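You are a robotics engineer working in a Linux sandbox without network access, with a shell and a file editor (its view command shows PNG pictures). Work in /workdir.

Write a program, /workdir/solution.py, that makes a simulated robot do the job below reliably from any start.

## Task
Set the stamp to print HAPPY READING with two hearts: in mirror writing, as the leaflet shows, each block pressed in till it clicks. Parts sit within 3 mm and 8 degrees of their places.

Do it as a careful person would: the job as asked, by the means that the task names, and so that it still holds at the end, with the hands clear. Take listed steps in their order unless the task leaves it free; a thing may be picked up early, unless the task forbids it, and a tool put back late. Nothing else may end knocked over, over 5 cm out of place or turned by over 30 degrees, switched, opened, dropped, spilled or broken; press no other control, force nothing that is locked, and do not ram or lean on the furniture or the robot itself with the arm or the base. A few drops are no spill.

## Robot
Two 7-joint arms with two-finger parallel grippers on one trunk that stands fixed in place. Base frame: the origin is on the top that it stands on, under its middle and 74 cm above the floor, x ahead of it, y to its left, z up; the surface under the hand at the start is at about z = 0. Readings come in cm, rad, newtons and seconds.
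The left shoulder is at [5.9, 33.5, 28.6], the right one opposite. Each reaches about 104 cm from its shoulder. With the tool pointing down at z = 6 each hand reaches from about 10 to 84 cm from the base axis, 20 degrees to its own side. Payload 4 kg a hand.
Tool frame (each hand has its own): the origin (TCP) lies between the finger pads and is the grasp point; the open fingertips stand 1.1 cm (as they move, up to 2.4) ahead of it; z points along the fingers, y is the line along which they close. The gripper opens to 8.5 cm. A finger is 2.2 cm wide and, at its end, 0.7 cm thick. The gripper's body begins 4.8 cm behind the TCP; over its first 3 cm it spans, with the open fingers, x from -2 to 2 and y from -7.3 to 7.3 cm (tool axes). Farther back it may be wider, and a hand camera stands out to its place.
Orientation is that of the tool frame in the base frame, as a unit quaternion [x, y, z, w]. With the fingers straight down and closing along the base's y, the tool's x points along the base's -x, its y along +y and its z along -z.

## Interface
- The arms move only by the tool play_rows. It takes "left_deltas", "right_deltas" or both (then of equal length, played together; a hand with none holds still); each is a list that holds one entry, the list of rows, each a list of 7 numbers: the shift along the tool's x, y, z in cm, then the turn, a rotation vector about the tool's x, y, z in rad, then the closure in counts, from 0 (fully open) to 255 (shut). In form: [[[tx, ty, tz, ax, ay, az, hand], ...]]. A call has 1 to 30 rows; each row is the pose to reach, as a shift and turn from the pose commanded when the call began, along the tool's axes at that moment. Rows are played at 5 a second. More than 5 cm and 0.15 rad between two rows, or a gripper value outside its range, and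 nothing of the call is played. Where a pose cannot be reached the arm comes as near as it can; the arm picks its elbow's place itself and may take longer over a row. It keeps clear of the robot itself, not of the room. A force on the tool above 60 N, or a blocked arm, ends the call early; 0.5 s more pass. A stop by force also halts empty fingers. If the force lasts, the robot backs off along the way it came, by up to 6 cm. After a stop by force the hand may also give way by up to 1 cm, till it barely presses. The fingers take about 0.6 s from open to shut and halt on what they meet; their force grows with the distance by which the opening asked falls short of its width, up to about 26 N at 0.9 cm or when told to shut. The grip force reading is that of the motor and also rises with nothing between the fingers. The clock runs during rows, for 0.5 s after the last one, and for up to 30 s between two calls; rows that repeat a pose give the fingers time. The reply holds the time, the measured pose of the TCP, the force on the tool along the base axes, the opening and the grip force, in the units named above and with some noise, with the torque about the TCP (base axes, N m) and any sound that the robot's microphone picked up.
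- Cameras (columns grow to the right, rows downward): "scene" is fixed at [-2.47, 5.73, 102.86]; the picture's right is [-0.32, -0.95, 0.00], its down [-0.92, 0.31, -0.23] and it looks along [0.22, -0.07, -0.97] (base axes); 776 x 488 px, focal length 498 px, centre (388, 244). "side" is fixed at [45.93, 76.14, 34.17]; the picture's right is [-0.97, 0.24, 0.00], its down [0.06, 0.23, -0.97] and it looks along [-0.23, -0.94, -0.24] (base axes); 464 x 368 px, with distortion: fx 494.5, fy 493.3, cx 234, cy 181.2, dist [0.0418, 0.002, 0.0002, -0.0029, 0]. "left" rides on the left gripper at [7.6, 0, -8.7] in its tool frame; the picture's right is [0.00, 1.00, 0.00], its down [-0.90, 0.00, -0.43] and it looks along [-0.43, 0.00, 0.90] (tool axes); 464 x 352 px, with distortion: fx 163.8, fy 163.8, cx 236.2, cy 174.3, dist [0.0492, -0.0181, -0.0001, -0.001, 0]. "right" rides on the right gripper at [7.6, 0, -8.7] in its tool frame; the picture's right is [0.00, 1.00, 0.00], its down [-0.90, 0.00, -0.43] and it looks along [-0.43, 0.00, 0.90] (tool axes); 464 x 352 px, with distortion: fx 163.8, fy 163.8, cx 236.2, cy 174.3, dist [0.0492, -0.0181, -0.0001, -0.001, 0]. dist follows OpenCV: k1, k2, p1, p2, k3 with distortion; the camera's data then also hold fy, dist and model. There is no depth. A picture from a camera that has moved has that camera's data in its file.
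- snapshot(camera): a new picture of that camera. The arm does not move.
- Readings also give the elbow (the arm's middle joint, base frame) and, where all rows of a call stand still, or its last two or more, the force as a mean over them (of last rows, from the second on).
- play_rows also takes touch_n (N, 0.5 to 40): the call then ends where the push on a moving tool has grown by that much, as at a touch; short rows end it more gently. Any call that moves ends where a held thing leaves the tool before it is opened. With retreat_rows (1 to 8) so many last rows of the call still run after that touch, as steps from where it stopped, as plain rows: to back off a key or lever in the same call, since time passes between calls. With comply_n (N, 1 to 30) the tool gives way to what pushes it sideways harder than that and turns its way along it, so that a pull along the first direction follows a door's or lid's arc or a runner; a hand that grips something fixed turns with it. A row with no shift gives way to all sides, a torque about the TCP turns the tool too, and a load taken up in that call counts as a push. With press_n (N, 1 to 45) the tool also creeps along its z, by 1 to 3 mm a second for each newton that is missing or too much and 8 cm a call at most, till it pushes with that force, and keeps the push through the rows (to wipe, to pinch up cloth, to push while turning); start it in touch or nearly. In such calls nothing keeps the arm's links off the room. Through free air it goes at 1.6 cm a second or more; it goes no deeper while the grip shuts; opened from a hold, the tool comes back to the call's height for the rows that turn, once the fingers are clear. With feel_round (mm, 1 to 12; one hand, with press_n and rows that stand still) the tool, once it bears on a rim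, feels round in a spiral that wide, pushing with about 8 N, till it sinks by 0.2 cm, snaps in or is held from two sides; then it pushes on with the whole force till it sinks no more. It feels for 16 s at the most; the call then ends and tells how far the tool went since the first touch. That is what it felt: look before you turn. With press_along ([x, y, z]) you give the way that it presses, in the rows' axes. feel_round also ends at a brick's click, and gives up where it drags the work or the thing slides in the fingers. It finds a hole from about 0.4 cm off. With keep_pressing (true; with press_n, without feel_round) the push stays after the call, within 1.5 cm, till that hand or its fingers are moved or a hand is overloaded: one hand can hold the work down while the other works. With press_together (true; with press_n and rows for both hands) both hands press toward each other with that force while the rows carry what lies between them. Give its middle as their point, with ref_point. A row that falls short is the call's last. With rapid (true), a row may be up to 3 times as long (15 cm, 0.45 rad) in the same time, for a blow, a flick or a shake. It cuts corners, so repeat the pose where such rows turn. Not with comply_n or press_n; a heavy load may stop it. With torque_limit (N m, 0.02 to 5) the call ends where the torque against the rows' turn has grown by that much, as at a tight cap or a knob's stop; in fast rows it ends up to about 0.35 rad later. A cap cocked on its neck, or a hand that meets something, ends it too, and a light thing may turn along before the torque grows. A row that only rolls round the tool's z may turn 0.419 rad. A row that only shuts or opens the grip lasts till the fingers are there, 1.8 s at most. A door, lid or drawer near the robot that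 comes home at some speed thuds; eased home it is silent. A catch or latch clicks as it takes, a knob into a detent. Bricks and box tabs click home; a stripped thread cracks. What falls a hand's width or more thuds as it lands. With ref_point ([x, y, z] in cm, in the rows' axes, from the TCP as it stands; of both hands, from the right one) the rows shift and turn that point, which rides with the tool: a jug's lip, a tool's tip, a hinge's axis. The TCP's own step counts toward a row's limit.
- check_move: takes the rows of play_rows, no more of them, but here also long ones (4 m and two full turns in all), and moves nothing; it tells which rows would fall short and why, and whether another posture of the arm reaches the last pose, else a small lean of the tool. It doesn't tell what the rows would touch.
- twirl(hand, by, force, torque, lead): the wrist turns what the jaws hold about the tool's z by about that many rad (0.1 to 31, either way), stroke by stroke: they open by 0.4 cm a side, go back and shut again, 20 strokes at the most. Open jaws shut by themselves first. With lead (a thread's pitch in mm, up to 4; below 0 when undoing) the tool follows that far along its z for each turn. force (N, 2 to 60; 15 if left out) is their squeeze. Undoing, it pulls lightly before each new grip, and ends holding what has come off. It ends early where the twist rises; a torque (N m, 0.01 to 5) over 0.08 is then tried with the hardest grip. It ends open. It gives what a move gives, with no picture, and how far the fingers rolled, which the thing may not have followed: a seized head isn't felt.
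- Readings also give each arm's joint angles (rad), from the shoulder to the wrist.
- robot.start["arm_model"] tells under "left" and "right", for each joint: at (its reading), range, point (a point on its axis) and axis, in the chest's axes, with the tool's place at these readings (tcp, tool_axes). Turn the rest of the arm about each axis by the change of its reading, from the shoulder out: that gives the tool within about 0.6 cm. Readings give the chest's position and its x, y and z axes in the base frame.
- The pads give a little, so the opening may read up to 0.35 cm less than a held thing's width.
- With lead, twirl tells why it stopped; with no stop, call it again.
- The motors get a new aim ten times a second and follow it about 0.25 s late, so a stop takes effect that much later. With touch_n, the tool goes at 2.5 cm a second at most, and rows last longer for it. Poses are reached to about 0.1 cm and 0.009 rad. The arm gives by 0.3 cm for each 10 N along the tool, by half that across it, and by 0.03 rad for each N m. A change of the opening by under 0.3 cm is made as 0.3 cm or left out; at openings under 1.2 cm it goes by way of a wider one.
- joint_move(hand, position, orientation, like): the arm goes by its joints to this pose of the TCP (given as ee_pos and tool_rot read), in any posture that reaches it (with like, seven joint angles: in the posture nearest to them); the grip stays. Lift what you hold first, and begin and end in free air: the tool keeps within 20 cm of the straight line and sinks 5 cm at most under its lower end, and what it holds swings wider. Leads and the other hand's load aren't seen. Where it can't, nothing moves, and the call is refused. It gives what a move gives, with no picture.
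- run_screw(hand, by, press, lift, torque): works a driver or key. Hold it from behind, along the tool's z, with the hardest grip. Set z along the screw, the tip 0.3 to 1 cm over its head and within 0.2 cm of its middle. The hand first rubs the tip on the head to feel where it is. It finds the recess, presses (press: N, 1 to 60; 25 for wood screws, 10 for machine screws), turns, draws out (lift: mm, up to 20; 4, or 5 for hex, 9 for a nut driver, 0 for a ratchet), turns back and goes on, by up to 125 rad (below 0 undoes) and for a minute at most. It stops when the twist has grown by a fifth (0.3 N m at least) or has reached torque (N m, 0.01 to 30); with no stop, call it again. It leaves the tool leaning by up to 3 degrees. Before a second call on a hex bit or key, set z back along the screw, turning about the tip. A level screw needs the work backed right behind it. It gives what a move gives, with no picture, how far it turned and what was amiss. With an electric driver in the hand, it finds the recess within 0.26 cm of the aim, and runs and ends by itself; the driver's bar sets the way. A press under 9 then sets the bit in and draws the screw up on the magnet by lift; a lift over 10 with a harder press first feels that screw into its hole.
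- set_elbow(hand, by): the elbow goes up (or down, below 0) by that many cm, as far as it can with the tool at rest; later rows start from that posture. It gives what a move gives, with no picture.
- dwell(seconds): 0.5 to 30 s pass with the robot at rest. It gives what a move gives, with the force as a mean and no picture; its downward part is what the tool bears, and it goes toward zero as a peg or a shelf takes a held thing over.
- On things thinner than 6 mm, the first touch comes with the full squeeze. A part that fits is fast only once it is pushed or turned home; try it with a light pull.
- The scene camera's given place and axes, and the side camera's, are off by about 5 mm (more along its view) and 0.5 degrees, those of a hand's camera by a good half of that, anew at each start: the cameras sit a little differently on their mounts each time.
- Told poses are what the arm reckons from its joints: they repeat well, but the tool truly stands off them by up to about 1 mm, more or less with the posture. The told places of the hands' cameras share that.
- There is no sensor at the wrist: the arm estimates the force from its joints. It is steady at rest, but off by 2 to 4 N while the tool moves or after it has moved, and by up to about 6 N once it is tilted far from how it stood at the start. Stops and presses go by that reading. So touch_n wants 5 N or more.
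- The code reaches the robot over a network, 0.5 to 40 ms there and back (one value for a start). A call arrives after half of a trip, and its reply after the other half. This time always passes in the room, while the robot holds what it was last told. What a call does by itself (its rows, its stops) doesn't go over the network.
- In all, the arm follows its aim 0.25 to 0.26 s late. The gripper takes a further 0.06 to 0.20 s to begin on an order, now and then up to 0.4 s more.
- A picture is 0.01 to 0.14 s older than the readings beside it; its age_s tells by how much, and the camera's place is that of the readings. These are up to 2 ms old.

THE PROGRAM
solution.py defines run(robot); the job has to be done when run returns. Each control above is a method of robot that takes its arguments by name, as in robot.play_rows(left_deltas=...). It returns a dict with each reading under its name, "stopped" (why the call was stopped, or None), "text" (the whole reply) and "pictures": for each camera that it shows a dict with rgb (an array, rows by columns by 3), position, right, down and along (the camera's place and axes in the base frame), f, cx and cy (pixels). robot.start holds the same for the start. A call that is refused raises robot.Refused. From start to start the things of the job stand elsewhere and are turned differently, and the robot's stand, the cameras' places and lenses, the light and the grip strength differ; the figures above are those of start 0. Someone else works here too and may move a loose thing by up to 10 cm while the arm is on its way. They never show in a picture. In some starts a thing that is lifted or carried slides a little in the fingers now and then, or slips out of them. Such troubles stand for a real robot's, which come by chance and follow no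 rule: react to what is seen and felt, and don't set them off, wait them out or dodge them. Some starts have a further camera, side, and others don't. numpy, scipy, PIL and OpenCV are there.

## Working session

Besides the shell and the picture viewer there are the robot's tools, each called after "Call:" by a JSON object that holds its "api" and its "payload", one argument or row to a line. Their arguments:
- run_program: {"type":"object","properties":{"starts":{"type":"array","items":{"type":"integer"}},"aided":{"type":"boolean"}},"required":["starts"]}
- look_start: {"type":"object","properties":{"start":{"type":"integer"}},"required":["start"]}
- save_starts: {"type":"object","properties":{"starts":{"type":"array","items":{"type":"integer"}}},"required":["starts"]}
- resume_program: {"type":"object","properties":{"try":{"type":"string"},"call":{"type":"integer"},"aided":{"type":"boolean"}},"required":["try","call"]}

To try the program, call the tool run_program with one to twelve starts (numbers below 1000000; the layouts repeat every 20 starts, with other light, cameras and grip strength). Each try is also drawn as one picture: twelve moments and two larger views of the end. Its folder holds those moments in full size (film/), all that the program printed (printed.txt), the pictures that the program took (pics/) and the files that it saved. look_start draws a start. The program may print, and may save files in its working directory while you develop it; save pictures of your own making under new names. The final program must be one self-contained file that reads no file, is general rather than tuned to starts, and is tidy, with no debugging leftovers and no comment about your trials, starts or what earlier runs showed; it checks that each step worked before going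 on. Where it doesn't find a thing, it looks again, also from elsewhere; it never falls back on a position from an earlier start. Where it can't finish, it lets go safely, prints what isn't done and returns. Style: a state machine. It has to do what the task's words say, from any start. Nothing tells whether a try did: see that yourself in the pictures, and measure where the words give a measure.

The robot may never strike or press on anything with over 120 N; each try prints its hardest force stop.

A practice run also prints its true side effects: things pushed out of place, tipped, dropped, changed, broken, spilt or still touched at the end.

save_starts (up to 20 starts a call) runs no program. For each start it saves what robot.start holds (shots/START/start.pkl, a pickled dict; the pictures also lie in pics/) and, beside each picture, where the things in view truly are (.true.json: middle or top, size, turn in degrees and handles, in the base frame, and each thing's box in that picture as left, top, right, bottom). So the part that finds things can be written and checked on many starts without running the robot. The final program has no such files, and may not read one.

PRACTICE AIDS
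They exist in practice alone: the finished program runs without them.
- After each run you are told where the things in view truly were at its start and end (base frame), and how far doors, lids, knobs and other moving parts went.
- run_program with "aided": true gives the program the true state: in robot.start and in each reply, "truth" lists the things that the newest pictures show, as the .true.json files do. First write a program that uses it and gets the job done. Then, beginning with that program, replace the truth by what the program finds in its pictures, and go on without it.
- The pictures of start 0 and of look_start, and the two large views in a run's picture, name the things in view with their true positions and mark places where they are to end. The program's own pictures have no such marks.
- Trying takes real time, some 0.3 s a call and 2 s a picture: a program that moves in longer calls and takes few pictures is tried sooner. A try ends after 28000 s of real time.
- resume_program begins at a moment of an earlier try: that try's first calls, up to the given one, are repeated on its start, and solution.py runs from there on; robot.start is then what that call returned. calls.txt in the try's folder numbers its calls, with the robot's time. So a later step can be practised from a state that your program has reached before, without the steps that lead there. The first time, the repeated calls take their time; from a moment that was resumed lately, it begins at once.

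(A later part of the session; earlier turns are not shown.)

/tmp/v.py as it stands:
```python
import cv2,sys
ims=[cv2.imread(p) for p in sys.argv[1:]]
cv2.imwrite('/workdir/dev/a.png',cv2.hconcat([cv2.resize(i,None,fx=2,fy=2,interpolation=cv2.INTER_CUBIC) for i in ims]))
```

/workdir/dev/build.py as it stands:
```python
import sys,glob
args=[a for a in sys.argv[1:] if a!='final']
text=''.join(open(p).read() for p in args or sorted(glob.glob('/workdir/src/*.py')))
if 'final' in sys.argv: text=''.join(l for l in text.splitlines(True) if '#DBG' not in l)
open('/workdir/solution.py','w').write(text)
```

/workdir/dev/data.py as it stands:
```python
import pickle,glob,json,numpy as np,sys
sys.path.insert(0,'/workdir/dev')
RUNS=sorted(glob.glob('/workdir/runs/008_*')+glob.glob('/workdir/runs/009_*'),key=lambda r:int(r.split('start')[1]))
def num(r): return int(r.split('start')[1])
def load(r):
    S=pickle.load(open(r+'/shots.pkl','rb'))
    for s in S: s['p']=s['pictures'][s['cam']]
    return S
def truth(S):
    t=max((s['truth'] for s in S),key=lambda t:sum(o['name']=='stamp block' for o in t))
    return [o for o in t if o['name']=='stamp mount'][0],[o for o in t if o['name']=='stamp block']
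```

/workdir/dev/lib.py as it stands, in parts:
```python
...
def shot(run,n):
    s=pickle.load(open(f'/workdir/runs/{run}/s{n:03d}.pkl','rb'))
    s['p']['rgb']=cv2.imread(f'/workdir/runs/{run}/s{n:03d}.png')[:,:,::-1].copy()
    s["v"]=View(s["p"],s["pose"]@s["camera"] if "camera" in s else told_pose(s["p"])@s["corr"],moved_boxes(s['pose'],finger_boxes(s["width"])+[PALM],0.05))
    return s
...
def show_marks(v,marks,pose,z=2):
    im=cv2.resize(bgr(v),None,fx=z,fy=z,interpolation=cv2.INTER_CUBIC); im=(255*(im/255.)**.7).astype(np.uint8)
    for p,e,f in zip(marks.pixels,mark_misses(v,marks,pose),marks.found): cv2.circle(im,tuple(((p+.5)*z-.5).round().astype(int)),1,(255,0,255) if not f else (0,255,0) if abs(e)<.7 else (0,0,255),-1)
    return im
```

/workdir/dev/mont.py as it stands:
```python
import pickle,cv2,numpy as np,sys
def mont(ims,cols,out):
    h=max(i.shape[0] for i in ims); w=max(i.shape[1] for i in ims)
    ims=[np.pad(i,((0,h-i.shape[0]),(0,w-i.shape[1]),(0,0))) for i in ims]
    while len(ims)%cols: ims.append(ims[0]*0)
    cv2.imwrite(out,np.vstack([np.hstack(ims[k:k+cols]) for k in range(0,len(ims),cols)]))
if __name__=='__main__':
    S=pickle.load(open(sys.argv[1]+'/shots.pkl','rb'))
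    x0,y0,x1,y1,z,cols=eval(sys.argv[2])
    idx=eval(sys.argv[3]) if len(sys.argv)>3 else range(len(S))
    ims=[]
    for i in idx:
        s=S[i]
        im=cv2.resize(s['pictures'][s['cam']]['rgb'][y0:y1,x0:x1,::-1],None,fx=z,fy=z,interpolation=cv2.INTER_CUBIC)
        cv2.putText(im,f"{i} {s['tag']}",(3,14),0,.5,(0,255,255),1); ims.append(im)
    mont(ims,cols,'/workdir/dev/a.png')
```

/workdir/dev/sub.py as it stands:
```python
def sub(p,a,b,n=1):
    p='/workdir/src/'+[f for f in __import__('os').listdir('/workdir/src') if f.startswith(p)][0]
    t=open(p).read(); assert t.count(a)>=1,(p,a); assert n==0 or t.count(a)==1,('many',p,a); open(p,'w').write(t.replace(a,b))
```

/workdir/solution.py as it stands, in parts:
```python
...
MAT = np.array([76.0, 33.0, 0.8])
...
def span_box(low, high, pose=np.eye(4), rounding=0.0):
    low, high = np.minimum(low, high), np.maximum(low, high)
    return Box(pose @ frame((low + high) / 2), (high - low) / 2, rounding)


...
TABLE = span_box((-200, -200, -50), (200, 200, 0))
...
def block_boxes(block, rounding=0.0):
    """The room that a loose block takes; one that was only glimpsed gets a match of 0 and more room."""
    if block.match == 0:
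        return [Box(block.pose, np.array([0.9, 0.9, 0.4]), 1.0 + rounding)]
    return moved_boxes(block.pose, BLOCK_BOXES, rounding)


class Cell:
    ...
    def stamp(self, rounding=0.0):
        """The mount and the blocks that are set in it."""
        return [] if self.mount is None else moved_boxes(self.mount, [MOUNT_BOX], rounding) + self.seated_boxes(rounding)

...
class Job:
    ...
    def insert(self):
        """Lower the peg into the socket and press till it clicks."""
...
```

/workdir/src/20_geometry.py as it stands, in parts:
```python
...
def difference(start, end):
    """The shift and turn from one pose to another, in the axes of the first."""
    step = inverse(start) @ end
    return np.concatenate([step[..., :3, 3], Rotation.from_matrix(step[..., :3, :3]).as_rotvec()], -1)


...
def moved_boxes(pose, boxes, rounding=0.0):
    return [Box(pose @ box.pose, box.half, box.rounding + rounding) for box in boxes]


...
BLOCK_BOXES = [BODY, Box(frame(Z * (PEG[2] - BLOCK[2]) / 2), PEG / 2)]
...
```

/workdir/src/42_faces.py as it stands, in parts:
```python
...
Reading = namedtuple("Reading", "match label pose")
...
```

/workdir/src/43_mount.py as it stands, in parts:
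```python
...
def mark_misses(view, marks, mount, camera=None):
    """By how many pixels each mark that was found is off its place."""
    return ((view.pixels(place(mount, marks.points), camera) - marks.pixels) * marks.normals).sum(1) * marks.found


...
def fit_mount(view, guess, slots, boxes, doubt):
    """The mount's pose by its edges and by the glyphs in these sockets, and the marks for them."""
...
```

```bash
cd /workdir && python3 - <<'E'
import sys; sys.path.insert(0,'dev')
from sub import sub
sub('43','max(45, 0.8 * len(agreeing))','max(45, 0.65 * len(agreeing))')
sub('50','''    def things(self, without=None):
        loose = [box for block in self.loose if block is not without for box in block_boxes(block)]
        return [TABLE, span_box(MAT * [-0.5, -0.5, -1], MAT * [0.5, 0.5, 0], self.mat)] + self.stamp() + loose
''','''    def loose_boxes(self, without=None, rounding=0.0):
        return [box for block in self.loose if block is not without for box in block_boxes(block, rounding)]

    def things(self, without=None):
        mat = span_box(MAT * [-0.5, -0.5, -1], MAT * [0.5, 0.5, 0], self.mat)
        return [TABLE, mat] + self.stamp() + self.loose_boxes(without)
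''')
sub('50','fit_mount(view, guess, self.seated, boxes, max(doubt, 3 * moved))','fit_mount(view, guess, self.seated, [*boxes, *self.loose_boxes()], max(doubt, 3 * moved))')
sub('80','''        return self.cell.stamp(rounding) + [box for block in self.cell.loose if block is not self.block
                                            for box in block_boxes(block, rounding)]
''','''        return self.cell.stamp(rounding) + self.cell.loose_boxes(self.block, rounding)
''')
E
python3 dev/build.py; python3 -c "import ast;ast.parse(open('/workdir/solution.py').read())"
```

```text
(no output)
```

Call:
{"api": "run_program", "payload": {
  "starts": [0,1,2,3,4,5],
  "aided": true
}}

```text
start 0: the program ran to its end; ended at 668 s after 444 calls; force stops 0; side effects: none; picture: runs/012_start0/film.png
truly, at the start (base frame, cm): stamp mount middle [29.5, -5.5, 2.1], turned -90.0 degrees; stamp block middle [43.3, -13.9, 2.1], turned 131.0 degrees; stamp block middle [39.0, -9.7, 2.1], turned 79.0 degrees; stamp block middle [18.6, 26.2, 2.1], turned -44.0 degrees; stamp block middle [37.9, 15.7, 2.1], turned 1.0 degrees; stamp block middle [18.3, -18.9, 2.1], turned 101.0 degrees; stamp block middle [30.7, 13.2, 2.1], turned -12.0 degrees; stamp block middle [28.3, 23.9, 2.1], turned -72.0 degrees; stamp block middle [7.9, -13.5, 1.3], turned -81.0 degrees; stamp block middle [14.3, 3.2, 1.3], turned 40.0 degrees; stamp block middle [8.1, 3.3, 1.3], turned 166.0 degrees; stamp block middle [38.8, 3.1, 2.1], turned 39.0 degrees; stamp block middle [37.9, -23.6, 2.1], turned 77.0 degrees; stamp block middle [15.6, -39.4, 1.1], turned 1.0 degrees; stamp block middle [19.3, -10.0, 2.1], turned -29.0 degrees; greeting stamp leaflet middle [61.5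, -4.1, 13.3], turned -91.0 degrees
truly, at the end (base frame, cm): stamp mount middle [29.6, -5.5, 2.1], turned -90.0 degrees; stamp block middle [32.1, -12.3, 3.9], turned -90.0 degrees; stamp block middle [32.1, -10.0, 3.9], turned 90.0 degrees; stamp block middle [27.1, -7.8, 3.9], turned -90.0 degrees; stamp block middle [32.1, -3.3, 3.9], turned -90.0 degrees; stamp block middle [32.1, -5.5, 3.9], turned -90.0 degrees; stamp block middle [32.1, -1.0, 3.9], turned -90.0 degrees; stamp block middle [32.1, 1.2, 3.9], turned -90.0 degrees; stamp block middle [27.1, -12.3, 3.9], turned -89.0 degrees; stamp block middle [27.1, -10.0, 3.9], turned -90.0 degrees; stamp block middle [32.1, -7.8, 3.9], turned -90.0 degrees; stamp block middle [27.1, -5.5, 3.9], turned -90.0 degrees; stamp block middle [27.1, -3.3, 3.9], turned 90.0 degrees; stamp block middle [27.1, -1.0, 3.9], turned -90.0 degrees; stamp block middle [27.1, 1.2, 3.9], turned -90.0 degrees
approach: the mount is not where it was
decide: there is no way to take the block
The stamp is set.

start 1: the program ran to its end; ended at 424 s after 303 calls; force stops 0; side effects: stamp sort7 is still touched; picture: runs/012_start1/film.png
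truly, at the start (base frame, cm): stamp mount middle [29.5, -15.5, 2.1], turned -90.0 degrees; stamp block middle [39.1, -28.6, 2.1], turned -78.0 degrees; stamp block middle [39.2, -17.0, 2.1], turned -140.0 degrees; stamp block middle [24.1, 4.6, 2.1], turned -118.0 degrees; stamp block middle [40.2, -12.3, 2.1], turned -55.0 degrees; stamp block middle [21.2, -22.8, 2.1], turned 29.0 degrees; stamp block middle [41.5, -1.5, 2.1], turned -116.0 degrees; stamp block middle [8.9, -2.5, 1.3], turned 20.0 degrees; stamp block middle [14.6, 7.6, 1.1], turned 4.0 degrees; stamp block middle [9.2, -16.4, 1.3], turned -28.0 degrees; stamp block middle [20.7, -15.2, 2.1], turned -157.0 degrees; stamp block middle [33.9, 6.6, 2.1], turned -149.0 degrees; stamp block middle [43.9, -30.5, 2.1], turned -85.0 degrees; stamp block middle [25.7, -28.1, 2.1], turned 32.0 degrees; stamp block middle [13.4, -47.5, 1.3], turned 138.0 degrees; greeting stamp leaflet middle [62.9, -14.8, 13.3], turned -90.0 degrees
truly, at the end (base frame, cm): stamp mount middle [29.4, -15.3, 2.1], turned -90.0 degrees; stamp block middle [32.0, -22.0, 3.9], turned -90.0 degrees; stamp block middle [32.0, -19.8, 3.9], turned -89.0 degrees; stamp block middle [24.1, 4.6, 2.1], turned -118.0 degrees; stamp block middle [31.9, -13.0, 3.9], turned -90.0 degrees; stamp block middle [31.9, -15.3, 3.9], turned -90.0 degrees; stamp block middle [31.9, -10.8, 3.9], turned -90.0 degrees; stamp block middle [31.9, -8.5, 3.9], turned -90.0 degrees; stamp block middle [33.3, 39.0, 45.1], turned 22.0 degrees; stamp block middle [9.2, -16.4, 1.3], turned -28.0 degrees; stamp block middle [32.0, -17.5, 3.9], turned -90.0 degrees; stamp block middle [33.9, 6.6, 2.1], turned -149.0 degrees; stamp block middle [43.9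, -30.5, 2.1], turned -85.0 degrees; stamp block middle [25.7, -28.1, 2.1], turned 32.0 degrees; stamp block middle [13.4, -47.5, 1.3], turned 138.0 degrees
search: no hand can look there
put_down: the left arm was stopped: stopped (left hand): the held thing left the tool; the commanded pose is now the measured one
put_down: the left arm cannot swing there: it found no way there; nothing moved
put_down: the left arm cannot swing there: it found no way there; nothing moved
put_down: the left arm cannot swing there: it found no way there; nothing moved
put_down: the left arm cannot swing there: it found no way there; nothing moved
put_down: the left arm cannot swing there: it found no way there; nothing moved
put_down: the left arm cannot swing there: it found no way there; nothing moved
put_down: the left arm cannot swing there: it found no way there; nothing moved
put_down: the left arm cannot swing there: it found no way there; nothing moved
put_down: the left arm cannot swing there: it found no way there; nothing moved
put_down: the left arm cannot swing there: it found no way there; nothing moved
put_down: the left arm cannot swing there: it found no way there; nothing moved
put_down: the left arm cannot swing there: it found no way there; nothing moved
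put_down: the left arm cannot swing there: it found no way there; nothing moved
put_down: the left arm cannot swing there: it found no way there; nothing moved
put_down: the left arm cannot swing there: it found no way there; nothing moved
put_down: the left arm cannot swing there: it found no way there; nothing moved
put_down: the left arm cannot swing there: it found no way there; nothing moved
put_down: the left arm cannot swing there: it found no way there; nothing moved
finish: the left arm cannot swing there: it found no way there; nothing moved
Not done: R (socket 8), E (socket 9), A (socket 10), D (socket 11), I (socket 12), N (socket 13), G (socket 14)

start 2: the program ran to its end; ended at 302 s after 205 calls; force stops 0; side effects: stamp sort6 is still touched; picture: runs/012_start2/film.png
truly, at the start (base frame, cm): stamp mount middle [34.4, -9.5, 2.1], turned -169.0 degrees; stamp block middle [36.7, -21.7, 2.1], turned -93.0 degrees; stamp block middle [40.8, 7.5, 2.1], turned -49.0 degrees; stamp block middle [12.7, 20.6, 1.3], turned -83.0 degrees; stamp block middle [33.6, 15.0, 2.1], turned -99.0 degrees; stamp block middle [22.8, -28.9, 2.1], turned -160.0 degrees; stamp block middle [40.1, 15.8, 2.1], turned 33.0 degrees; stamp block middle [24.9, 29.0, 2.1], turned 63.0 degrees; stamp block middle [9.8, 7.5, 1.3], turned 75.0 degrees; stamp block middle [10.3, -8.8, 1.3], turned -143.0 degrees; stamp block middle [20.1, 24.1, 2.1], turned -176.0 degrees; stamp block middle [27.7, 8.7, 2.1], turned -19.0 degrees; stamp block middle [35.5, -26.2, 2.1], turned 46.0 degrees; stamp block middle [8.1, -24.2, 1.3], turned 0.0 degrees; stamp block middle [12.9, -9.8, 1.3], turned 161.0 degrees; greeting stamp leaflet middle [61.0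, -5.5, 13.3], turned -90.0 degrees
truly, at the end (base frame, cm): stamp mount middle [34.5, -9.5, 2.1], turned -168.0 degrees; stamp block middle [28.4, -13.4, 3.9], turned -169.0 degrees; stamp block middle [30.6, -12.9, 3.9], turned 12.0 degrees; stamp block middle [12.7, 20.6, 1.3], turned -83.0 degrees; stamp block middle [37.2, -11.5, 3.9], turned -168.0 degrees; stamp block middle [35.0, -12.0, 3.9], turned -168.0 degrees; stamp block middle [39.4, -11.0, 3.9], turned -168.0 degrees; stamp block middle [25.0, 29.0, 7.3], turned 63.0 degrees; stamp block middle [9.8, 7.5, 1.3], turned 75.0 degrees; stamp block middle [10.3, -8.8, 1.3], turned -143.0 degrees; stamp block middle [32.8, -12.4, 3.9], turned -168.0 degrees; stamp block middle [27.7, 8.7, 2.1], turned -19.0 degrees; stamp block middle [35.5, -26.2, 2.1], turned 46.0 degrees; stamp block middle [8.1, -24.2, 1.3], turned 0.0 degrees; stamp block middle [12.9, -9.8, 1.3], turned 161.0 degrees; project board middle [34.0, -5.5, 0.4], turned -90.0 degrees
confirm: the mount is not where it was
carry: the right hand has no free way
carry: the right hand has no free way
carry: the right hand has no free way
carry: the right hand has no free way
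carry: the right hand has no free way
carry: the right hand has no free way
carry: the right hand has no free way
carry: the right hand has no free way
carry: the right hand has no free way
carry: the right hand has no free way
carry: the right hand has no free way
carry: the right hand has no free way
carry: the right hand has no free way
carry: the right hand has no free way
carry: the right hand has no free way
carry: the right hand has no free way
carry: the right hand has no free way
carry: the right hand has no free way
carry: the right hand has no free way
finish: the right hand has no free way
finish: the right hand has no free way
Not done: * (socket 7), R (socket 8), E (socket 9), A (socket 10), D (socket 11), I (socket 12), N (socket 13), G (socket 14)

start 3: the program ran to its end; ended at 157 s after 87 calls; force stops 0; side effects: stamp sort9 is still touched; picture: runs/012_start3/film.png
truly, at the start (base frame, cm): stamp mount middle [29.5, 4.5, 2.1], turned -90.0 degrees; stamp block middle [42.1, -16.2, 2.1], turned -51.0 degrees; stamp block middle [43.8, 9.0, 2.1], turned -147.0 degrees; stamp block middle [20.2, 17.3, 2.1], turned -154.0 degrees; stamp block middle [39.4, 26.0, 2.1], turned 132.0 degrees; stamp block middle [24.0, -25.1, 2.1], turned 0.0 degrees; stamp block middle [35.6, -9.6, 2.1], turned -118.0 degrees; stamp block middle [15.9, 11.8, 1.1], turned -174.0 degrees; stamp block middle [28.5, 33.4, 2.1], turned 74.0 degrees; stamp block middle [25.5, -16.8, 2.1], turned 115.0 degrees; stamp block middle [17.8, 40.0, 2.1], turned 60.0 degrees; stamp block middle [43.5, 21.6, 2.1], turned -102.0 degrees; stamp block middle [38.5, 3.5, 2.1], turned -83.0 degrees; stamp block middle [13.5, -20.7, 1.3], turned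 174.0 degrees; stamp block middle [14.6, -1.4, 1.3], turned 33.0 degrees; greeting stamp leaflet middle [62.8, 0.6, 13.3], turned -90.0 degrees
truly, at the end (base frame, cm): stamp mount middle [29.5, 4.5, 2.1], turned -90.0 degrees; stamp block middle [32.0, -2.2, 3.9], turned -90.0 degrees; stamp block middle [32.0, 0.0, 3.9], turned -90.0 degrees; stamp block middle [20.2, 17.3, 2.1], turned -154.0 degrees; stamp block middle [39.4, 26.0, 2.1], turned 132.0 degrees; stamp block middle [24.0, -25.1, 2.1], turned 0.0 degrees; stamp block middle [35.6, -9.6, 2.1], turned -118.0 degrees; stamp block middle [15.9, 11.8, 1.1], turned -174.0 degrees; stamp block middle [28.5, 33.4, 2.1], turned 74.0 degrees; stamp block middle [25.5, -16.8, 2.1], turned 115.0 degrees; stamp block middle [32.9, -38.8, 45.6], turned -110.0 degrees; stamp block middle [43.5, 21.6, 2.1], turned -102.0 degrees; stamp block middle [38.5, 3.5, 2.1], turned -83.0 degrees; stamp block middle [13.5, -20.7, 1.3], turned 174.0 degrees; stamp block middle [14.6, -1.4, 1.3], turned 33.0 degrees
approach: the right hand has no free way
approach: the mount is not where it was
put_down: the right hand has no free way
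put_down: the right hand has no free way
put_down: the right hand has no free way
put_down: the right hand has no free way
put_down: the right hand has no free way
put_down: the right hand has no free way
put_down: the right hand has no free way
put_down: the right hand has no free way
put_down: the right hand has no free way
put_down: the right hand has no free way
put_down: the right hand has no free way
put_down: the right hand has no free way
put_down: the right hand has no free way
put_down: the right hand has no free way
put_down: the right hand has no free way
put_down: the right hand has no free way
put_down: the right hand has no free way
put_down: the right hand has no free way
finish: the right hand has no free way
Not done: A (socket 3), P (socket 4), P (socket 5), Y (socket 6), * (socket 7), R (socket 8), E (socket 9), A (socket 10), D (socket 11), I (socket 12), N (socket 13), G (socket 14)

start 4: the program ran to its end; ended at 650 s after 376 calls; force stops 0; side effects: none; picture: runs/012_start4/film.png
truly, at the start (base frame, cm): stamp mount middle [34.3, -19.3, 2.1], turned 158.0 degrees; stamp block middle [25.2, -3.9, 2.1], turned 94.0 degrees; stamp block middle [23.5, -35.2, 2.1], turned -90.0 degrees; stamp block middle [22.9, 15.5, 2.1], turned 146.0 degrees; stamp block middle [38.5, -3.8, 2.1], turned 171.0 degrees; stamp block middle [14.8, -38.4, 2.1], turned -96.0 degrees; stamp block middle [30.4, -3.0, 2.1], turned 124.0 degrees; stamp block middle [9.4, 16.0, 1.2], turned -78.0 degrees; stamp block middle [19.2, -15.3, 2.1], turned -34.0 degrees; stamp block middle [19.1, -6.3, 2.1], turned -135.0 degrees; stamp block middle [6.2, 7.9, 1.3], turned 134.0 degrees; stamp block middle [35.2, -30.6, 2.1], turned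 51.0 degrees; stamp block middle [28.2, -32.5, 2.1], turned 95.0 degrees; stamp block middle [5.2, -23.7, 1.3], turned -56.0 degrees; stamp block middle [18.9, -26.2, 2.1], turned -2.0 degrees; greeting stamp leaflet middle [57.4, -11.7, 13.3], turned -90.0 degrees
truly, at the end (base frame, cm): stamp mount middle [34.4, -19.3, 2.1], turned 158.0 degrees; stamp block middle [41.6, -19.5, 3.9], turned -22.0 degrees; stamp block middle [39.5, -18.6, 3.9], turned -22.0 degrees; stamp block middle [37.4, -17.8, 3.9], turned -21.0 degrees; stamp block middle [35.3, -17.0, 3.9], turned -22.0 degrees; stamp block middle [33.2, -16.1, 3.9], turned -21.0 degrees; stamp block middle [31.1, -15.3, 3.9], turned -21.0 degrees; stamp block middle [29.0, -14.5, 3.9], turned -22.0 degrees; stamp block middle [19.2, -15.3, 2.1], turned -34.0 degrees; stamp block middle [19.1, -6.3, 2.1], turned -135.0 degrees; stamp block middle [6.2, 7.9, 1.3], turned 134.0 degrees; stamp block middle [35.2, -30.6, 2.1], turned 51.0 degrees; stamp block middle [28.2, -32.5, 2.1], turned 95.0 degrees; stamp block middle [5.2, -23.7, 1.3], turned -56.0 degrees; stamp block middle [18.9, -26.2, 2.1], turned -2.0 degrees
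search: no hand can look there
A block is not where it was seen.
put_down: the right hand has no free way
A block is not where it was seen.
approach: the right hand has no free way
approach: the right hand has no free way
approach: the right hand has no free way
approach: the right hand has no free way
grasp: the fingers did not close on the block
A block is not where it was seen.
approach: the right hand has no free way
approach: the right hand has no free way
approach: the right hand has no free way
inspect: the mount is not where it was
inspect: the mount is not where it was
inspect: the mount is not where it was
inspect: the mount is not where it was
inspect: the mount is not where it was
inspect: the mount is not where it was
inspect: the mount is not where it was
inspect: the mount is not where it was
inspect: the mount is not where it was
inspect: the mount is not where it was
Not done: R (socket 8), E (socket 9), A (socket 10), D (socket 11), I (socket 12), N (socket 13), G (socket 14)

start 5: the program ran to its end; ended at 381 s after 227 calls; force stops 0; side effects: none; picture: runs/012_start5/film.png
truly, at the start (base frame, cm): stamp mount middle [24.5, -0.5, 2.1], turned -90.0 degrees; stamp block middle [31.0, -22.8, 2.1], turned 17.0 degrees; stamp block middle [33.5, -4.4, 2.1], turned 154.0 degrees; stamp block middle [21.9, 14.0, 2.1], turned -30.0 degrees; stamp block middle [28.6, -16.6, 2.1], turned 124.0 degrees; stamp block middle [23.8, -34.3, 2.1], turned -58.0 degrees; stamp block middle [34.3, 17.4, 2.1], turned -20.0 degrees; stamp block middle [9.8, 11.0, 1.2], turned -80.0 degrees; stamp block middle [21.8, 34.0, 2.1], turned -169.0 degrees; stamp block middle [19.9, -18.4, 2.1], turned -54.0 degrees; stamp block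 middle [2.2, 17.7, 1.3], turned 119.0 degrees; stamp block middle [36.9, -10.5, 2.1], turned -55.0 degrees; stamp block middle [36.5, -20.3, 2.1], turned 35.0 degrees; stamp block middle [23.1, -29.8, 2.1], turned -146.0 degrees; stamp block middle [15.4, 4.2, 2.1], turned -103.0 degrees; greeting stamp leaflet middle [56.1, 11.6, 13.3], turned -90.0 degrees
truly, at the end (base frame, cm): stamp mount middle [24.5, -0.4, 2.1], turned -90.0 degrees; stamp block middle [27.0, -7.2, 3.9], turned -90.0 degrees; stamp block middle [27.0, -4.9, 3.9], turned 90.0 degrees; stamp block middle [27.0, -2.7, 3.9], turned -90.0 degrees; stamp block middle [27.0, -0.4, 3.9], turned -90.0 degrees; stamp block middle [24.9, 21.5, 2.1], turned -30.0 degrees; stamp block middle [34.3, 17.4, 2.1], turned -20.0 degrees; stamp block middle [9.8, 11.0, 1.2], turned -80.0 degrees; stamp block middle [21.8, 34.0, 2.1], turned -169.0 degrees; stamp block middle [19.9, -18.4, 2.1], turned -54.0 degrees; stamp block middle [2.2, 17.7, 1.3], turned 119.0 degrees; stamp block middle [36.9, -10.5, 2.1], turned -55.0 degrees; stamp block middle [36.5, -20.3, 2.1], turned 35.0 degrees; stamp block middle [23.1, -29.8, 2.1], turned -146.0 degrees; stamp block middle [15.4, 4.2, 2.1], turned -103.0 degrees
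inspect: the mount is not where it was
inspect: the mount is not where it was
inspect: the mount is not where it was
inspect: the mount is not where it was
inspect: the mount is not where it was
inspect: the mount is not where it was
inspect: the mount is not where it was
inspect: the mount is not where it was
inspect: the mount is not where it was
inspect: the mount is not where it was
inspect: the mount is not where it was
inspect: the mount is not where it was
inspect: the mount is not where it was
inspect: the mount is not where it was
inspect: the mount is not where it was
inspect: the mount is not where it was
inspect: the mount is not where it was
inspect: the mount is not where it was
inspect: the mount is not where it was
inspect: the mount is not where it was
Not done: P (socket 5), Y (socket 6), * (socket 7), R (socket 8), E (socket 9), A (socket 10), D (socket 11), I (socket 12), N (socket 13), G (socket 14)
```

```bash
cd /workdir && python3 - <<'E'
import json,glob
for s in range(20):
    f=sorted(glob.glob(f'shots/{s}/**/*scene*.true.json',recursive=True))[0]
    t=json.load(open(f)); t=t if isinstance(t,list) else t.get('things',t)
    print(s,[(o['centre'],o['yaw']) for o in t if o['name']=='stamp mount'],[o['name'] for o in t if 'stamp block'!=o['name']])
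print(t[0])
E
ls shots/4 shots/4/pics
```

```text
0 [([29.5, -5.5, 2.1], -90.0)] ['stamp mount', 'greeting stamp leaflet']
1 [([29.5, -15.5, 2.1], -90.0)] ['stamp mount', 'greeting stamp leaflet']
2 [([34.4, -9.5, 2.1], -169.0)] ['stamp mount', 'greeting stamp leaflet']
3 [([29.5, 4.5, 2.1], -90.0)] ['stamp mount', 'greeting stamp leaflet']
4 [([34.3, -19.3, 2.1], 158.0)] ['stamp mount', 'greeting stamp leaflet']
5 [([24.5, -0.5, 2.1], -90.0)] ['stamp mount', 'greeting stamp leaflet']
6 [([28.0, -14.7, 2.1], -90.0)] ['stamp mount', 'greeting stamp leaflet']
7 [([31.3, -16.2, 2.1], -54.0)] ['stamp mount', 'greeting stamp leaflet', 'project board']
8 [([37.9, 1.5, 2.1], 150.0)] ['stamp mount', 'greeting stamp leaflet']
9 [([29.5, 4.5, 2.1], -90.0)] ['stamp mount', 'greeting stamp leaflet']
10 [([36.0, -5.0, 2.1], -75.0)] ['stamp mount', 'greeting stamp leaflet']
11 [([29.5, -5.5, 2.1], -90.0)] ['stamp mount', 'greeting stamp leaflet']
12 [([29.5, -5.5, 2.1], -90.0)] ['stamp mount', 'greeting stamp leaflet']
13 [([24.5, -10.5, 2.1], -90.0)] ['stamp mount', 'project board']
14 [([36.4, -11.8, 2.1], 1.0)] ['stamp mount', 'greeting stamp leaflet']
15 [([28.1, -0.5, 2.1], -113.0)] ['stamp mount', 'greeting stamp leaflet']
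16 [([24.5, -5.5, 2.1], -90.0)] ['stamp mount', 'greeting stamp leaflet']
17 [([38.2, -16.4, 2.1], -89.0)] ['stamp mount', 'greeting stamp leaflet']
18 [([31.7, -18.0, 2.1], -88.0)] ['stamp mount', 'greeting stamp leaflet']
19 [([29.5, 4.5, 2.1], -90.0)] ['stamp mount', 'project board']
{'name': 'stamp mount', 'centre': [29.5, 4.5, 2.1], 'size': [18.4, 10.4, 2.6], 'yaw': -90.0, 'tilt': 0, 'foot_top_z': [0.8, 3.4], 'box': [352, 179, 450, 247]}
shots/4:
pics
start.pkl

shots/4/pics:
000_left.json
000_left.png
000_left.true.json
000_right.json
000_right.png
000_right.true.json
000_scene.json
000_scene.png
000_scene.true.json
000_side.json
000_side.png
000_side.true.json
```

View /workdir/runs/012_start4/film.png

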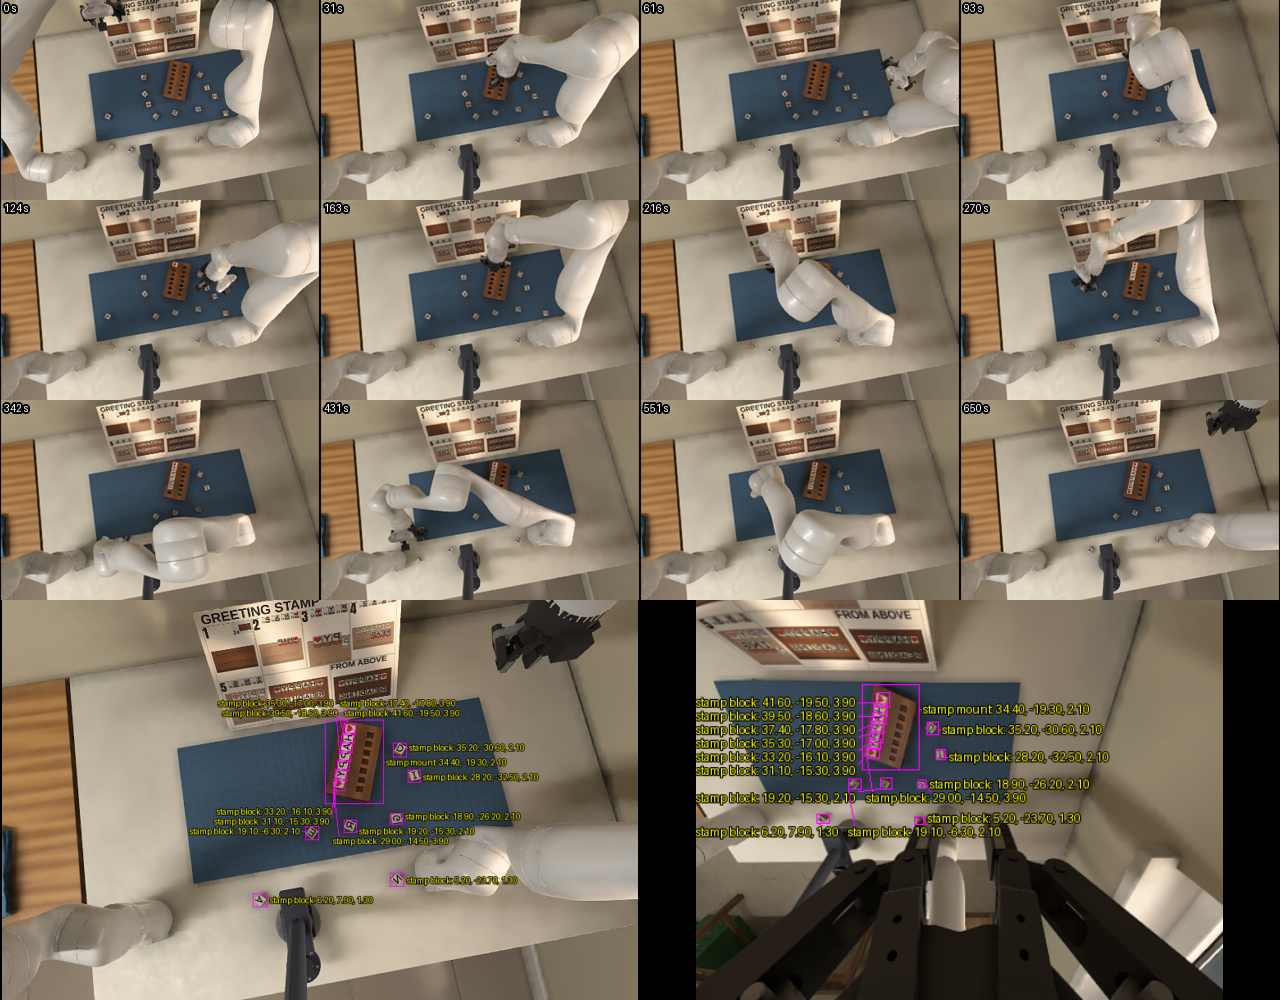

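Call:
{"api": "look_start", "payload": {
  "start": 4
}}

```text
clock: 0.0
left_ee_pos: [54.13, 5.59, 29.56]
left_tool_rot: [0.0, 1.0, 0.0, 0.001]
left_ft_force: [0.0, 0.0, 0.0]
left_ft_torque: [0.0, 0.0, 0.0]
left_width: 8.51
left_finger_force: 0.1
left_joint angles: [0.319, 0.644, -0.417, 1.035, 0.248, 1.504, 2.466]
left_elbow: [29.99, 25.7, 62.39]
right_ee_pos: [52.09, -42.62, 27.26]
right_tool_rot: [-0.001, 1.0, 0.0, 0.001]
right_ft_force: [0.0, 0.0, 0.0]
right_ft_torque: [0.0, 0.0, 0.0]
right_width: 8.51
right_finger_force: 0.2
right_joint angles: [0.391, 0.532, 0.983, 1.47, -0.445, 1.375, -2.529]
right_elbow: [26.5, -25.42, 64.61]
chest position: [-0.01, -0.0, 28.58]
chest axes: [[1.0, 0.0004, 0.0], [-0.0004, 1.0, 0.0], [0.0, 0.0, 1.0]]
pictures: runs/013_start4/pics/000_scene.png, runs/013_start4/pics/000_right.png, runs/013_start4/pics/000_left.png, runs/013_start4/pics/000_side.png
```

```bash
cd /workdir && cat > /tmp/t8.py <<'E'
exec(open('/workdir/dev/lib.py').read())
import json
ims=[]
for s in range(20):
    f=glob.glob(f'shots/{s}/pics/000_side.true.json')
    if not f: continue
    t=json.load(open(f[0])); t=t if isinstance(t,list) else t.get('things',t)
    m=[o for o in t if o['name']=='stamp mount']
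    if not m: continue
    l,tp,r,b=m[0]['box']; im=cv2.imread(f'shots/{s}/pics/000_side.png')
    cx,cy=(l+r)//2,(tp+b)//2
    im=np.pad(im,((60,60),(80,80),(0,0)))[cy:cy+120,cx:cx+160]
    im=cv2.resize(im,None,fx=2.4,fy=2.4,interpolation=cv2.INTER_CUBIC); im=(255*(im/255.)**.7).astype(np.uint8)
    cv2.putText(im,f"{s} {m[0]['yaw']}",(3,14),0,.5,(0,255,255),1); ims.append(im)
mont(ims[:12],4,'dev/a.png')
E
python3 /tmp/t8.py; python3 /tmp/v.py runs/013_start4/pics/000_scene.png; mv dev/a.png dev/b.png; python3 /tmp/t8.py
```

```text
(no output)
```

View /workdir/dev/a.png

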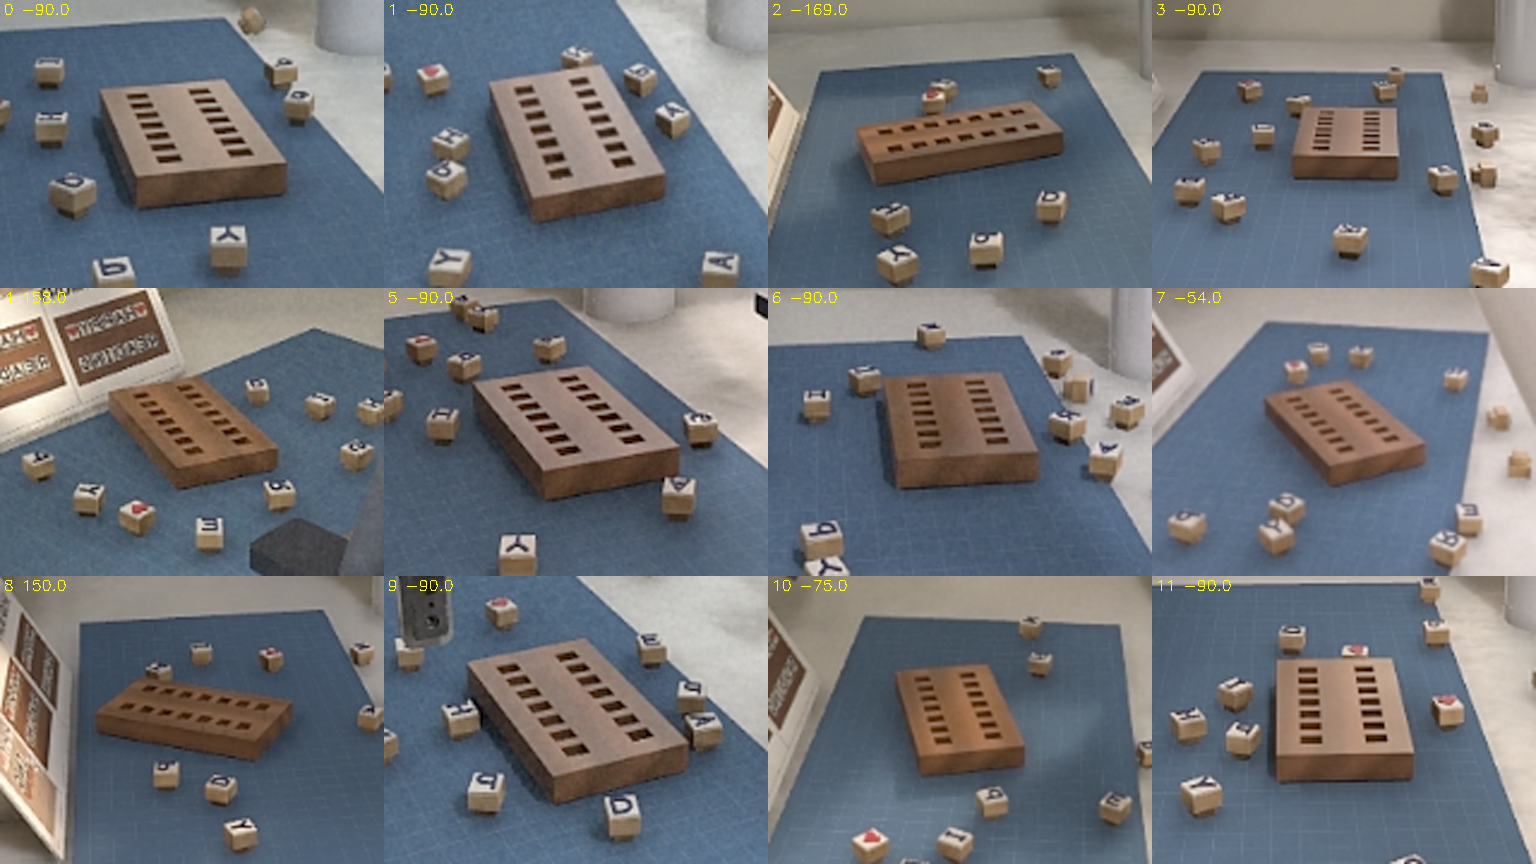

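View /workdir/dev/b.png

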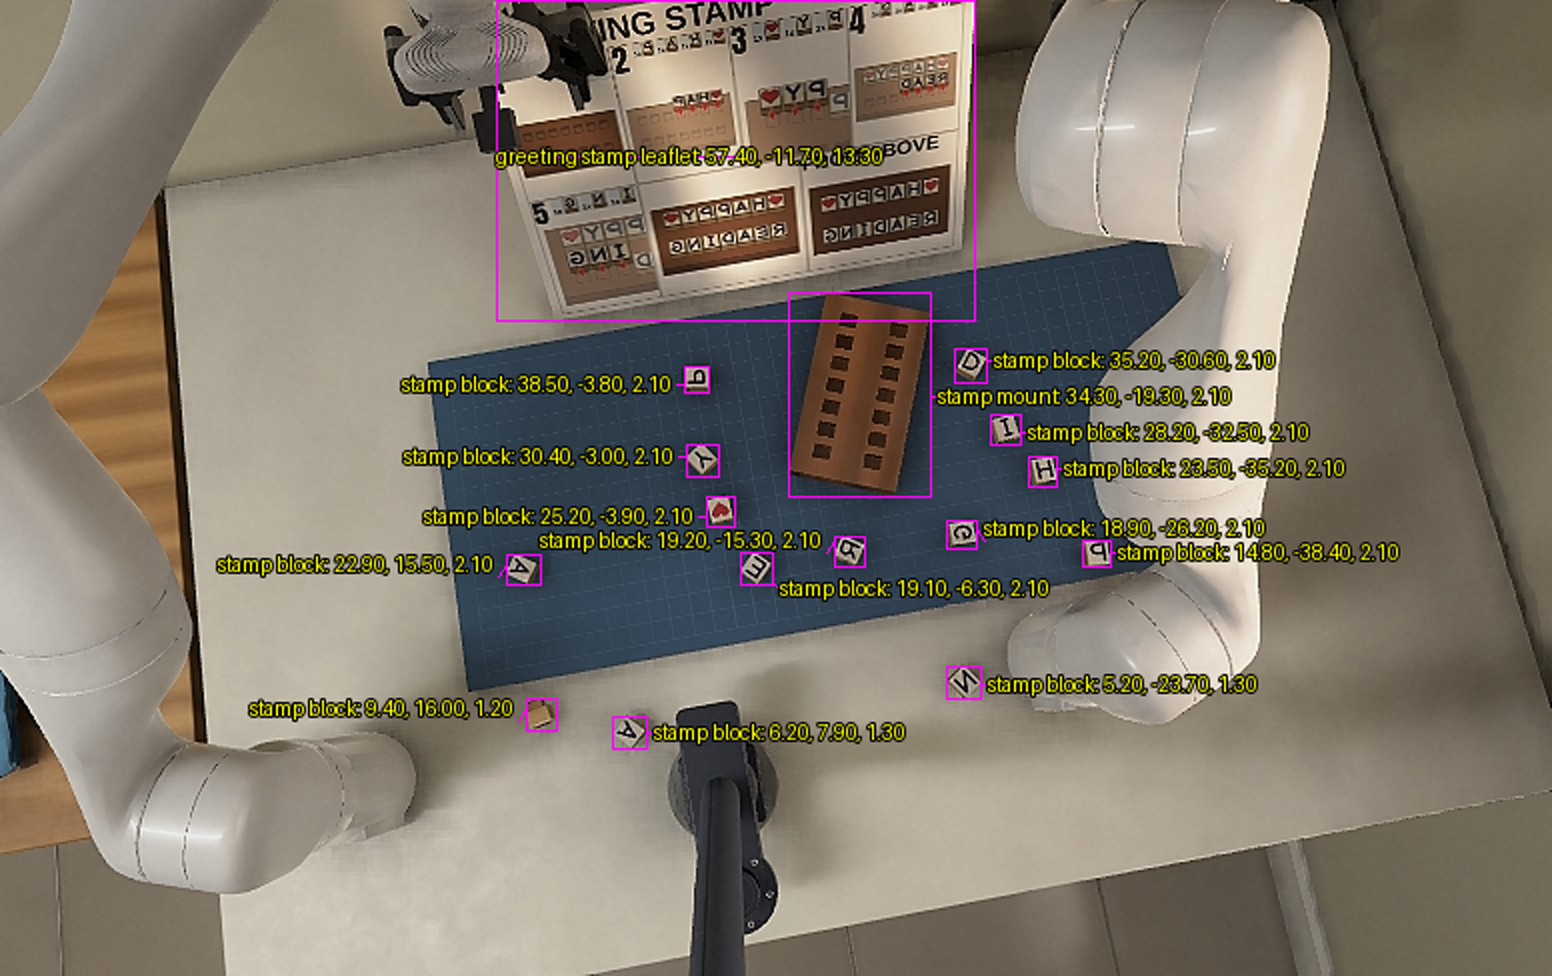

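```bash
cd /workdir && for s in 1 2 3; do echo == $s; n=$(grep -n -E "MISHAP.*(no free way|was stopped)" runs/012_start$s/log.txt | sed -n "$([ $s = 3 ] && echo 2 || echo 1)p" | cut -d: -f1); sed -n "$((n-22)),$((n+3))p" runs/012_start$s/log.txt | cut -c1-170; done; grep -B6 -A6 "LOST" runs/012_start5/log.txt | head -30;  grep -B3 -A1 "LOST" runs/012_start[0234]/log.txt | cut -c9-120 | head -40
```

```text
== 1
 339.0   near 0.96 [0.   0.01 0.01] [ 0.  0. -0.] z 1.05
 339.0 grasp left 7
 343.5   width 2.28 off [ 0.03 -0.   -0.01 -0.   -0.   -0.  ]
 344.2 carry left 7
 344.2 put_down left 7
 347.2   shot 54
 350.1   put [40.    0.5   1.85] short 0.04 push 3.5
 352.3 inspect left 7
 354.3   shot 55
 356.7   shot 56
 356.7   body 0.94 tilt 90 [40.    0.41  1.85]
 356.7   block None 0.94 [40.    0.41  1.85]
 356.7 decide left 7
 356.7   plan left cost 16.4 stage angle 60 open 4.2
 356.7 approach left 7
 365.9   shot 57
 365.9   near 0.93 [ 0.   -0.    0.01] [ 0.  0. -0.] z 1.85
 365.9 grasp left 7
 370.1   width 2.28 off [ 0.01 -0.03  0.02 -0.    0.   -0.  ]
 370.8 carry left 7
 370.8 put_down left 7
 380.3   >> stopped (left hand): the held thing left the tool; the commanded pose is now the measured one
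 380.3 MISHAP the left arm was stopped: stopped (left hand): the held thing left the tool; the commanded pose is now the measured one
 380.3 recover left 7
 380.3 choose left 7
 380.3 search left 7
== 2
 277.4 press_home right 5
 279.5   shot 44
 282.0   press z 7.60 push 2.8 0
 282.9   press z 7.58 push 8.8 0
 283.9   press z 7.57 push 15.6 0
 284.8   >> heard: snap
 284.8   press z 7.48 push 20.5 1
 287.0 confirm right 5
 287.0   shot 45
 287.0   seat 5 0.95 [-0.    0.01  0.01]
 287.0 choose right 5
 287.0 inspect right 6
 292.4   shot 46
 292.4   block * 0.98 [24.94 29.    2.05]
 292.4 decide right 6
 292.4   plan right cost 3.4 set angle 0 open 4.2
 292.4 approach right 6
 296.0   shot 47
 296.0   near 0.97 [0.01 0.02 0.  ] [0.   0.   0.01] z 2.05
 296.0 grasp right 6
 300.6   width 2.27 off [-0.04  0.02 -0.   -0.01 -0.   -0.  ]
 301.3 carry right 6
 301.3 MISHAP the right hand has no free way
 301.3 recover right 6
 302.5 choose right 6
 302.5 carry right 6
== 3
 118.5   plan right cost 2.4 set angle 0 open 4.2
 118.5 approach right 2
 123.4   shot 22
 123.4   MOUNT LOST
 123.4 MISHAP the mount is not where it was
 123.4 recover right 2
 123.4 choose right 2
 123.4 find_mount right 2
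 126.1   shot 23
 126.1 choose right 2
 126.1 inspect right 2
 133.8   shot 24
 133.8   block A 0.98 [17.84 39.96  2.05]
 133.8 decide right 2
 133.8   plan right cost 13.0 stage angle 30 open 4.0
 133.8 approach right 2
 138.8   shot 25
 138.8   near 0.96 [ 0.   -0.01  0.  ] [0.   0.   0.01] z 2.05
 138.8 grasp right 2
 143.2   width 2.07 off [ 0.08  0.04  0.06  0.01  0.   -0.  ]
 144.1 carry right 2
 144.1 put_down right 2
 144.1 MISHAP the right hand has no free way
 144.1 recover right 2
 145.3 choose right 2
 145.3 carry right 2
 229.7 carry right 4
 229.7 put_down right 4
 234.3   shot 35
 237.1   put [25.   21.5   2.05] short 0.04 push -0.8
 239.1 inspect right 4
 241.3   shot 36
 241.3   MOUNT LOST
 241.3 MISHAP the mount is not where it was
 241.3 recover right 4
 241.3 choose right 4
 241.3 find_mount right 4
 244.2   shot 37
 244.2 choose right 4
 244.2 inspect right 4
 249.0   shot 38
 249.0   MOUNT LOST
 249.0 MISHAP the mount is not where it was
 249.0 recover right 4
 249.0 choose right 4
 249.0 find_mount right 4
 251.9   shot 39
 251.9 choose right 4
 251.9 inspect right 4
 256.2   shot 40
 256.2   MOUNT LOST
 256.2 MISHAP the mount is not where it was
 256.2 recover right 4
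 256.2 choose right 4
 256.2 find_mount right 4
 259.2   shot 41
_start0/log.txt- 259.0   plan left cost 2.5 set angle 0 open 4.2
_start0/log.txt- 259.0 approach left 5
_start0/log.txt- 264.7   shot 39
_start0/log.txt: 264.7   MOUNT LOST
_start0/log.txt- 264.7 MISHAP the mount is not where it was

_start2/log.txt- 128.2   pressed [-0.02 -0.08 -0.06 -0.01  0.   -0.02] 1
_start2/log.txt- 130.1 confirm right 1
_start2/log.txt- 130.1   shot 18
_start2/log.txt: 130.1   MOUNT LOST
_start2/log.txt- 130.1 MISHAP the mount is not where it was

_start3/log.txt- 118.5   plan right cost 2.4 set angle 0 open 4.2
_start3/log.txt- 118.5 approach right 2
_start3/log.txt- 123.4   shot 22
_start3/log.txt: 123.4   MOUNT LOST
_start3/log.txt- 123.4 MISHAP the mount is not where it was

_start4/log.txt- 569.3 choose right 6
_start4/log.txt- 569.3 inspect right 7
_start4/log.txt- 580.8   shot 88
_start4/log.txt: 580.8   MOUNT LOST
_start4/log.txt- 580.8 MISHAP the mount is not where it was

_start4/log.txt- 583.7 choose left 7
_start4/log.txt- 583.7 inspect left 7
_start4/log.txt- 587.9   shot 90
_start4/log.txt: 587.9   MOUNT LOST
_start4/log.txt- 587.9 MISHAP the mount is not where it was

_start4/log.txt- 590.8 choose left 7
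_start4/log.txt- 590.8 inspect left 7
_start4/log.txt- 595.0   shot 92
_start4/log.txt: 595.0   MOUNT LOST
_start4/log.txt- 595.0 MISHAP the mount is not where it was

_start4/log.txt- 597.8 choose left 7
_start4/log.txt- 597.8 inspect left 7
_start4/log.txt- 601.9   shot 94
_start4/log.txt: 601.9   MOUNT LOST
```

```bash
cd /workdir && cat > /tmp/t8.py <<'E'
exec(open('/workdir/dev/lib.py').read())
ims=[]
for run,n in (('012_start0',39),('012_start2',18),('012_start3',22),('012_start4',88),('012_start5',36),('012_start5',38)):
    s=shot(run,n); v=s['v']; held=[] if s['load'] is None else moved_boxes(s['pose']@s['load'],BLOCK_BOXES,.3)
    pose,marks=fit_mount(v,s['mount'],s['seated'],held+[b for k in s['loose'] for b in block_boxes(Reading(*k))],1)
    ag=marks.found&(abs(mark_misses(v,marks,pose))<.7)
    print(run,n,difference(s['mount'],pose),len(ag),ag.sum())
    ims.append(show_marks(v,marks,pose,1.3))
mont(ims,3,'dev/a.png')
E
python3 /tmp/t8.py; sed -n '/380.3 search/,+28p' runs/012_start1/log.txt | cut -c1-120
```

```text
012_start0 39 [ 0.149  0.109 -0.119 -0.001  0.001  0.001] 165 145
012_start2 18 [-0.056  0.116 -0.001  0.001  0.     0.008] 182 163
012_start3 22 [-0.068 -0.115  0.15   0.001 -0.001  0.   ] 238 212
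012_start4 88 [ 0.02   0.026  0.026  0.002 -0.    -0.001] 177 151
012_start5 36 [ 0.123 -0.006 -0.005  0.001  0.    -0.001] 87 61
012_start5 38 [ 0.059  0.015  0.039  0.002 -0.    -0.001] 169 146
 380.3 search left 7
 382.5   shot 58
 382.5   search [37.  14.5  1.8] 7 GINEAD?
 382.5 choose left 7
 382.5 inspect left 7
 386.6   shot 59
 389.5   shot 60
 389.5   body 0.93 tilt 90 [37.54 13.61  1.85]
 389.5   block None 0.93 [37.54 13.61  1.85]
 389.5 decide left 7
 389.5   plan left cost 15.8 stage angle 45 open 4.2
 389.5 approach left 7
 398.3   shot 61
 398.3   near 0.79 [ 0.16 -0.07  0.19] [-0.19 -0.18  1.42] z 1.69
 398.3 grasp left 7
 403.1   width 2.31 off [-0.02  0.03 -0.    0.    0.    0.  ]
 403.8 carry left 7
 403.8 put_down left 7
 405.4 MISHAP the left arm cannot swing there: it found no way there; nothing moved
 405.4 recover left 7
 405.4 choose left 7
 405.4 carry left 7
 405.4 put_down left 7
 406.3 MISHAP the left arm cannot swing there: it found no way there; nothing moved
 406.3 recover left 7
 406.3 choose left 7
 406.3 carry left 7
 406.3 put_down left 7
 407.1 MISHAP the left arm cannot swing there: it found no way there; nothing moved
```

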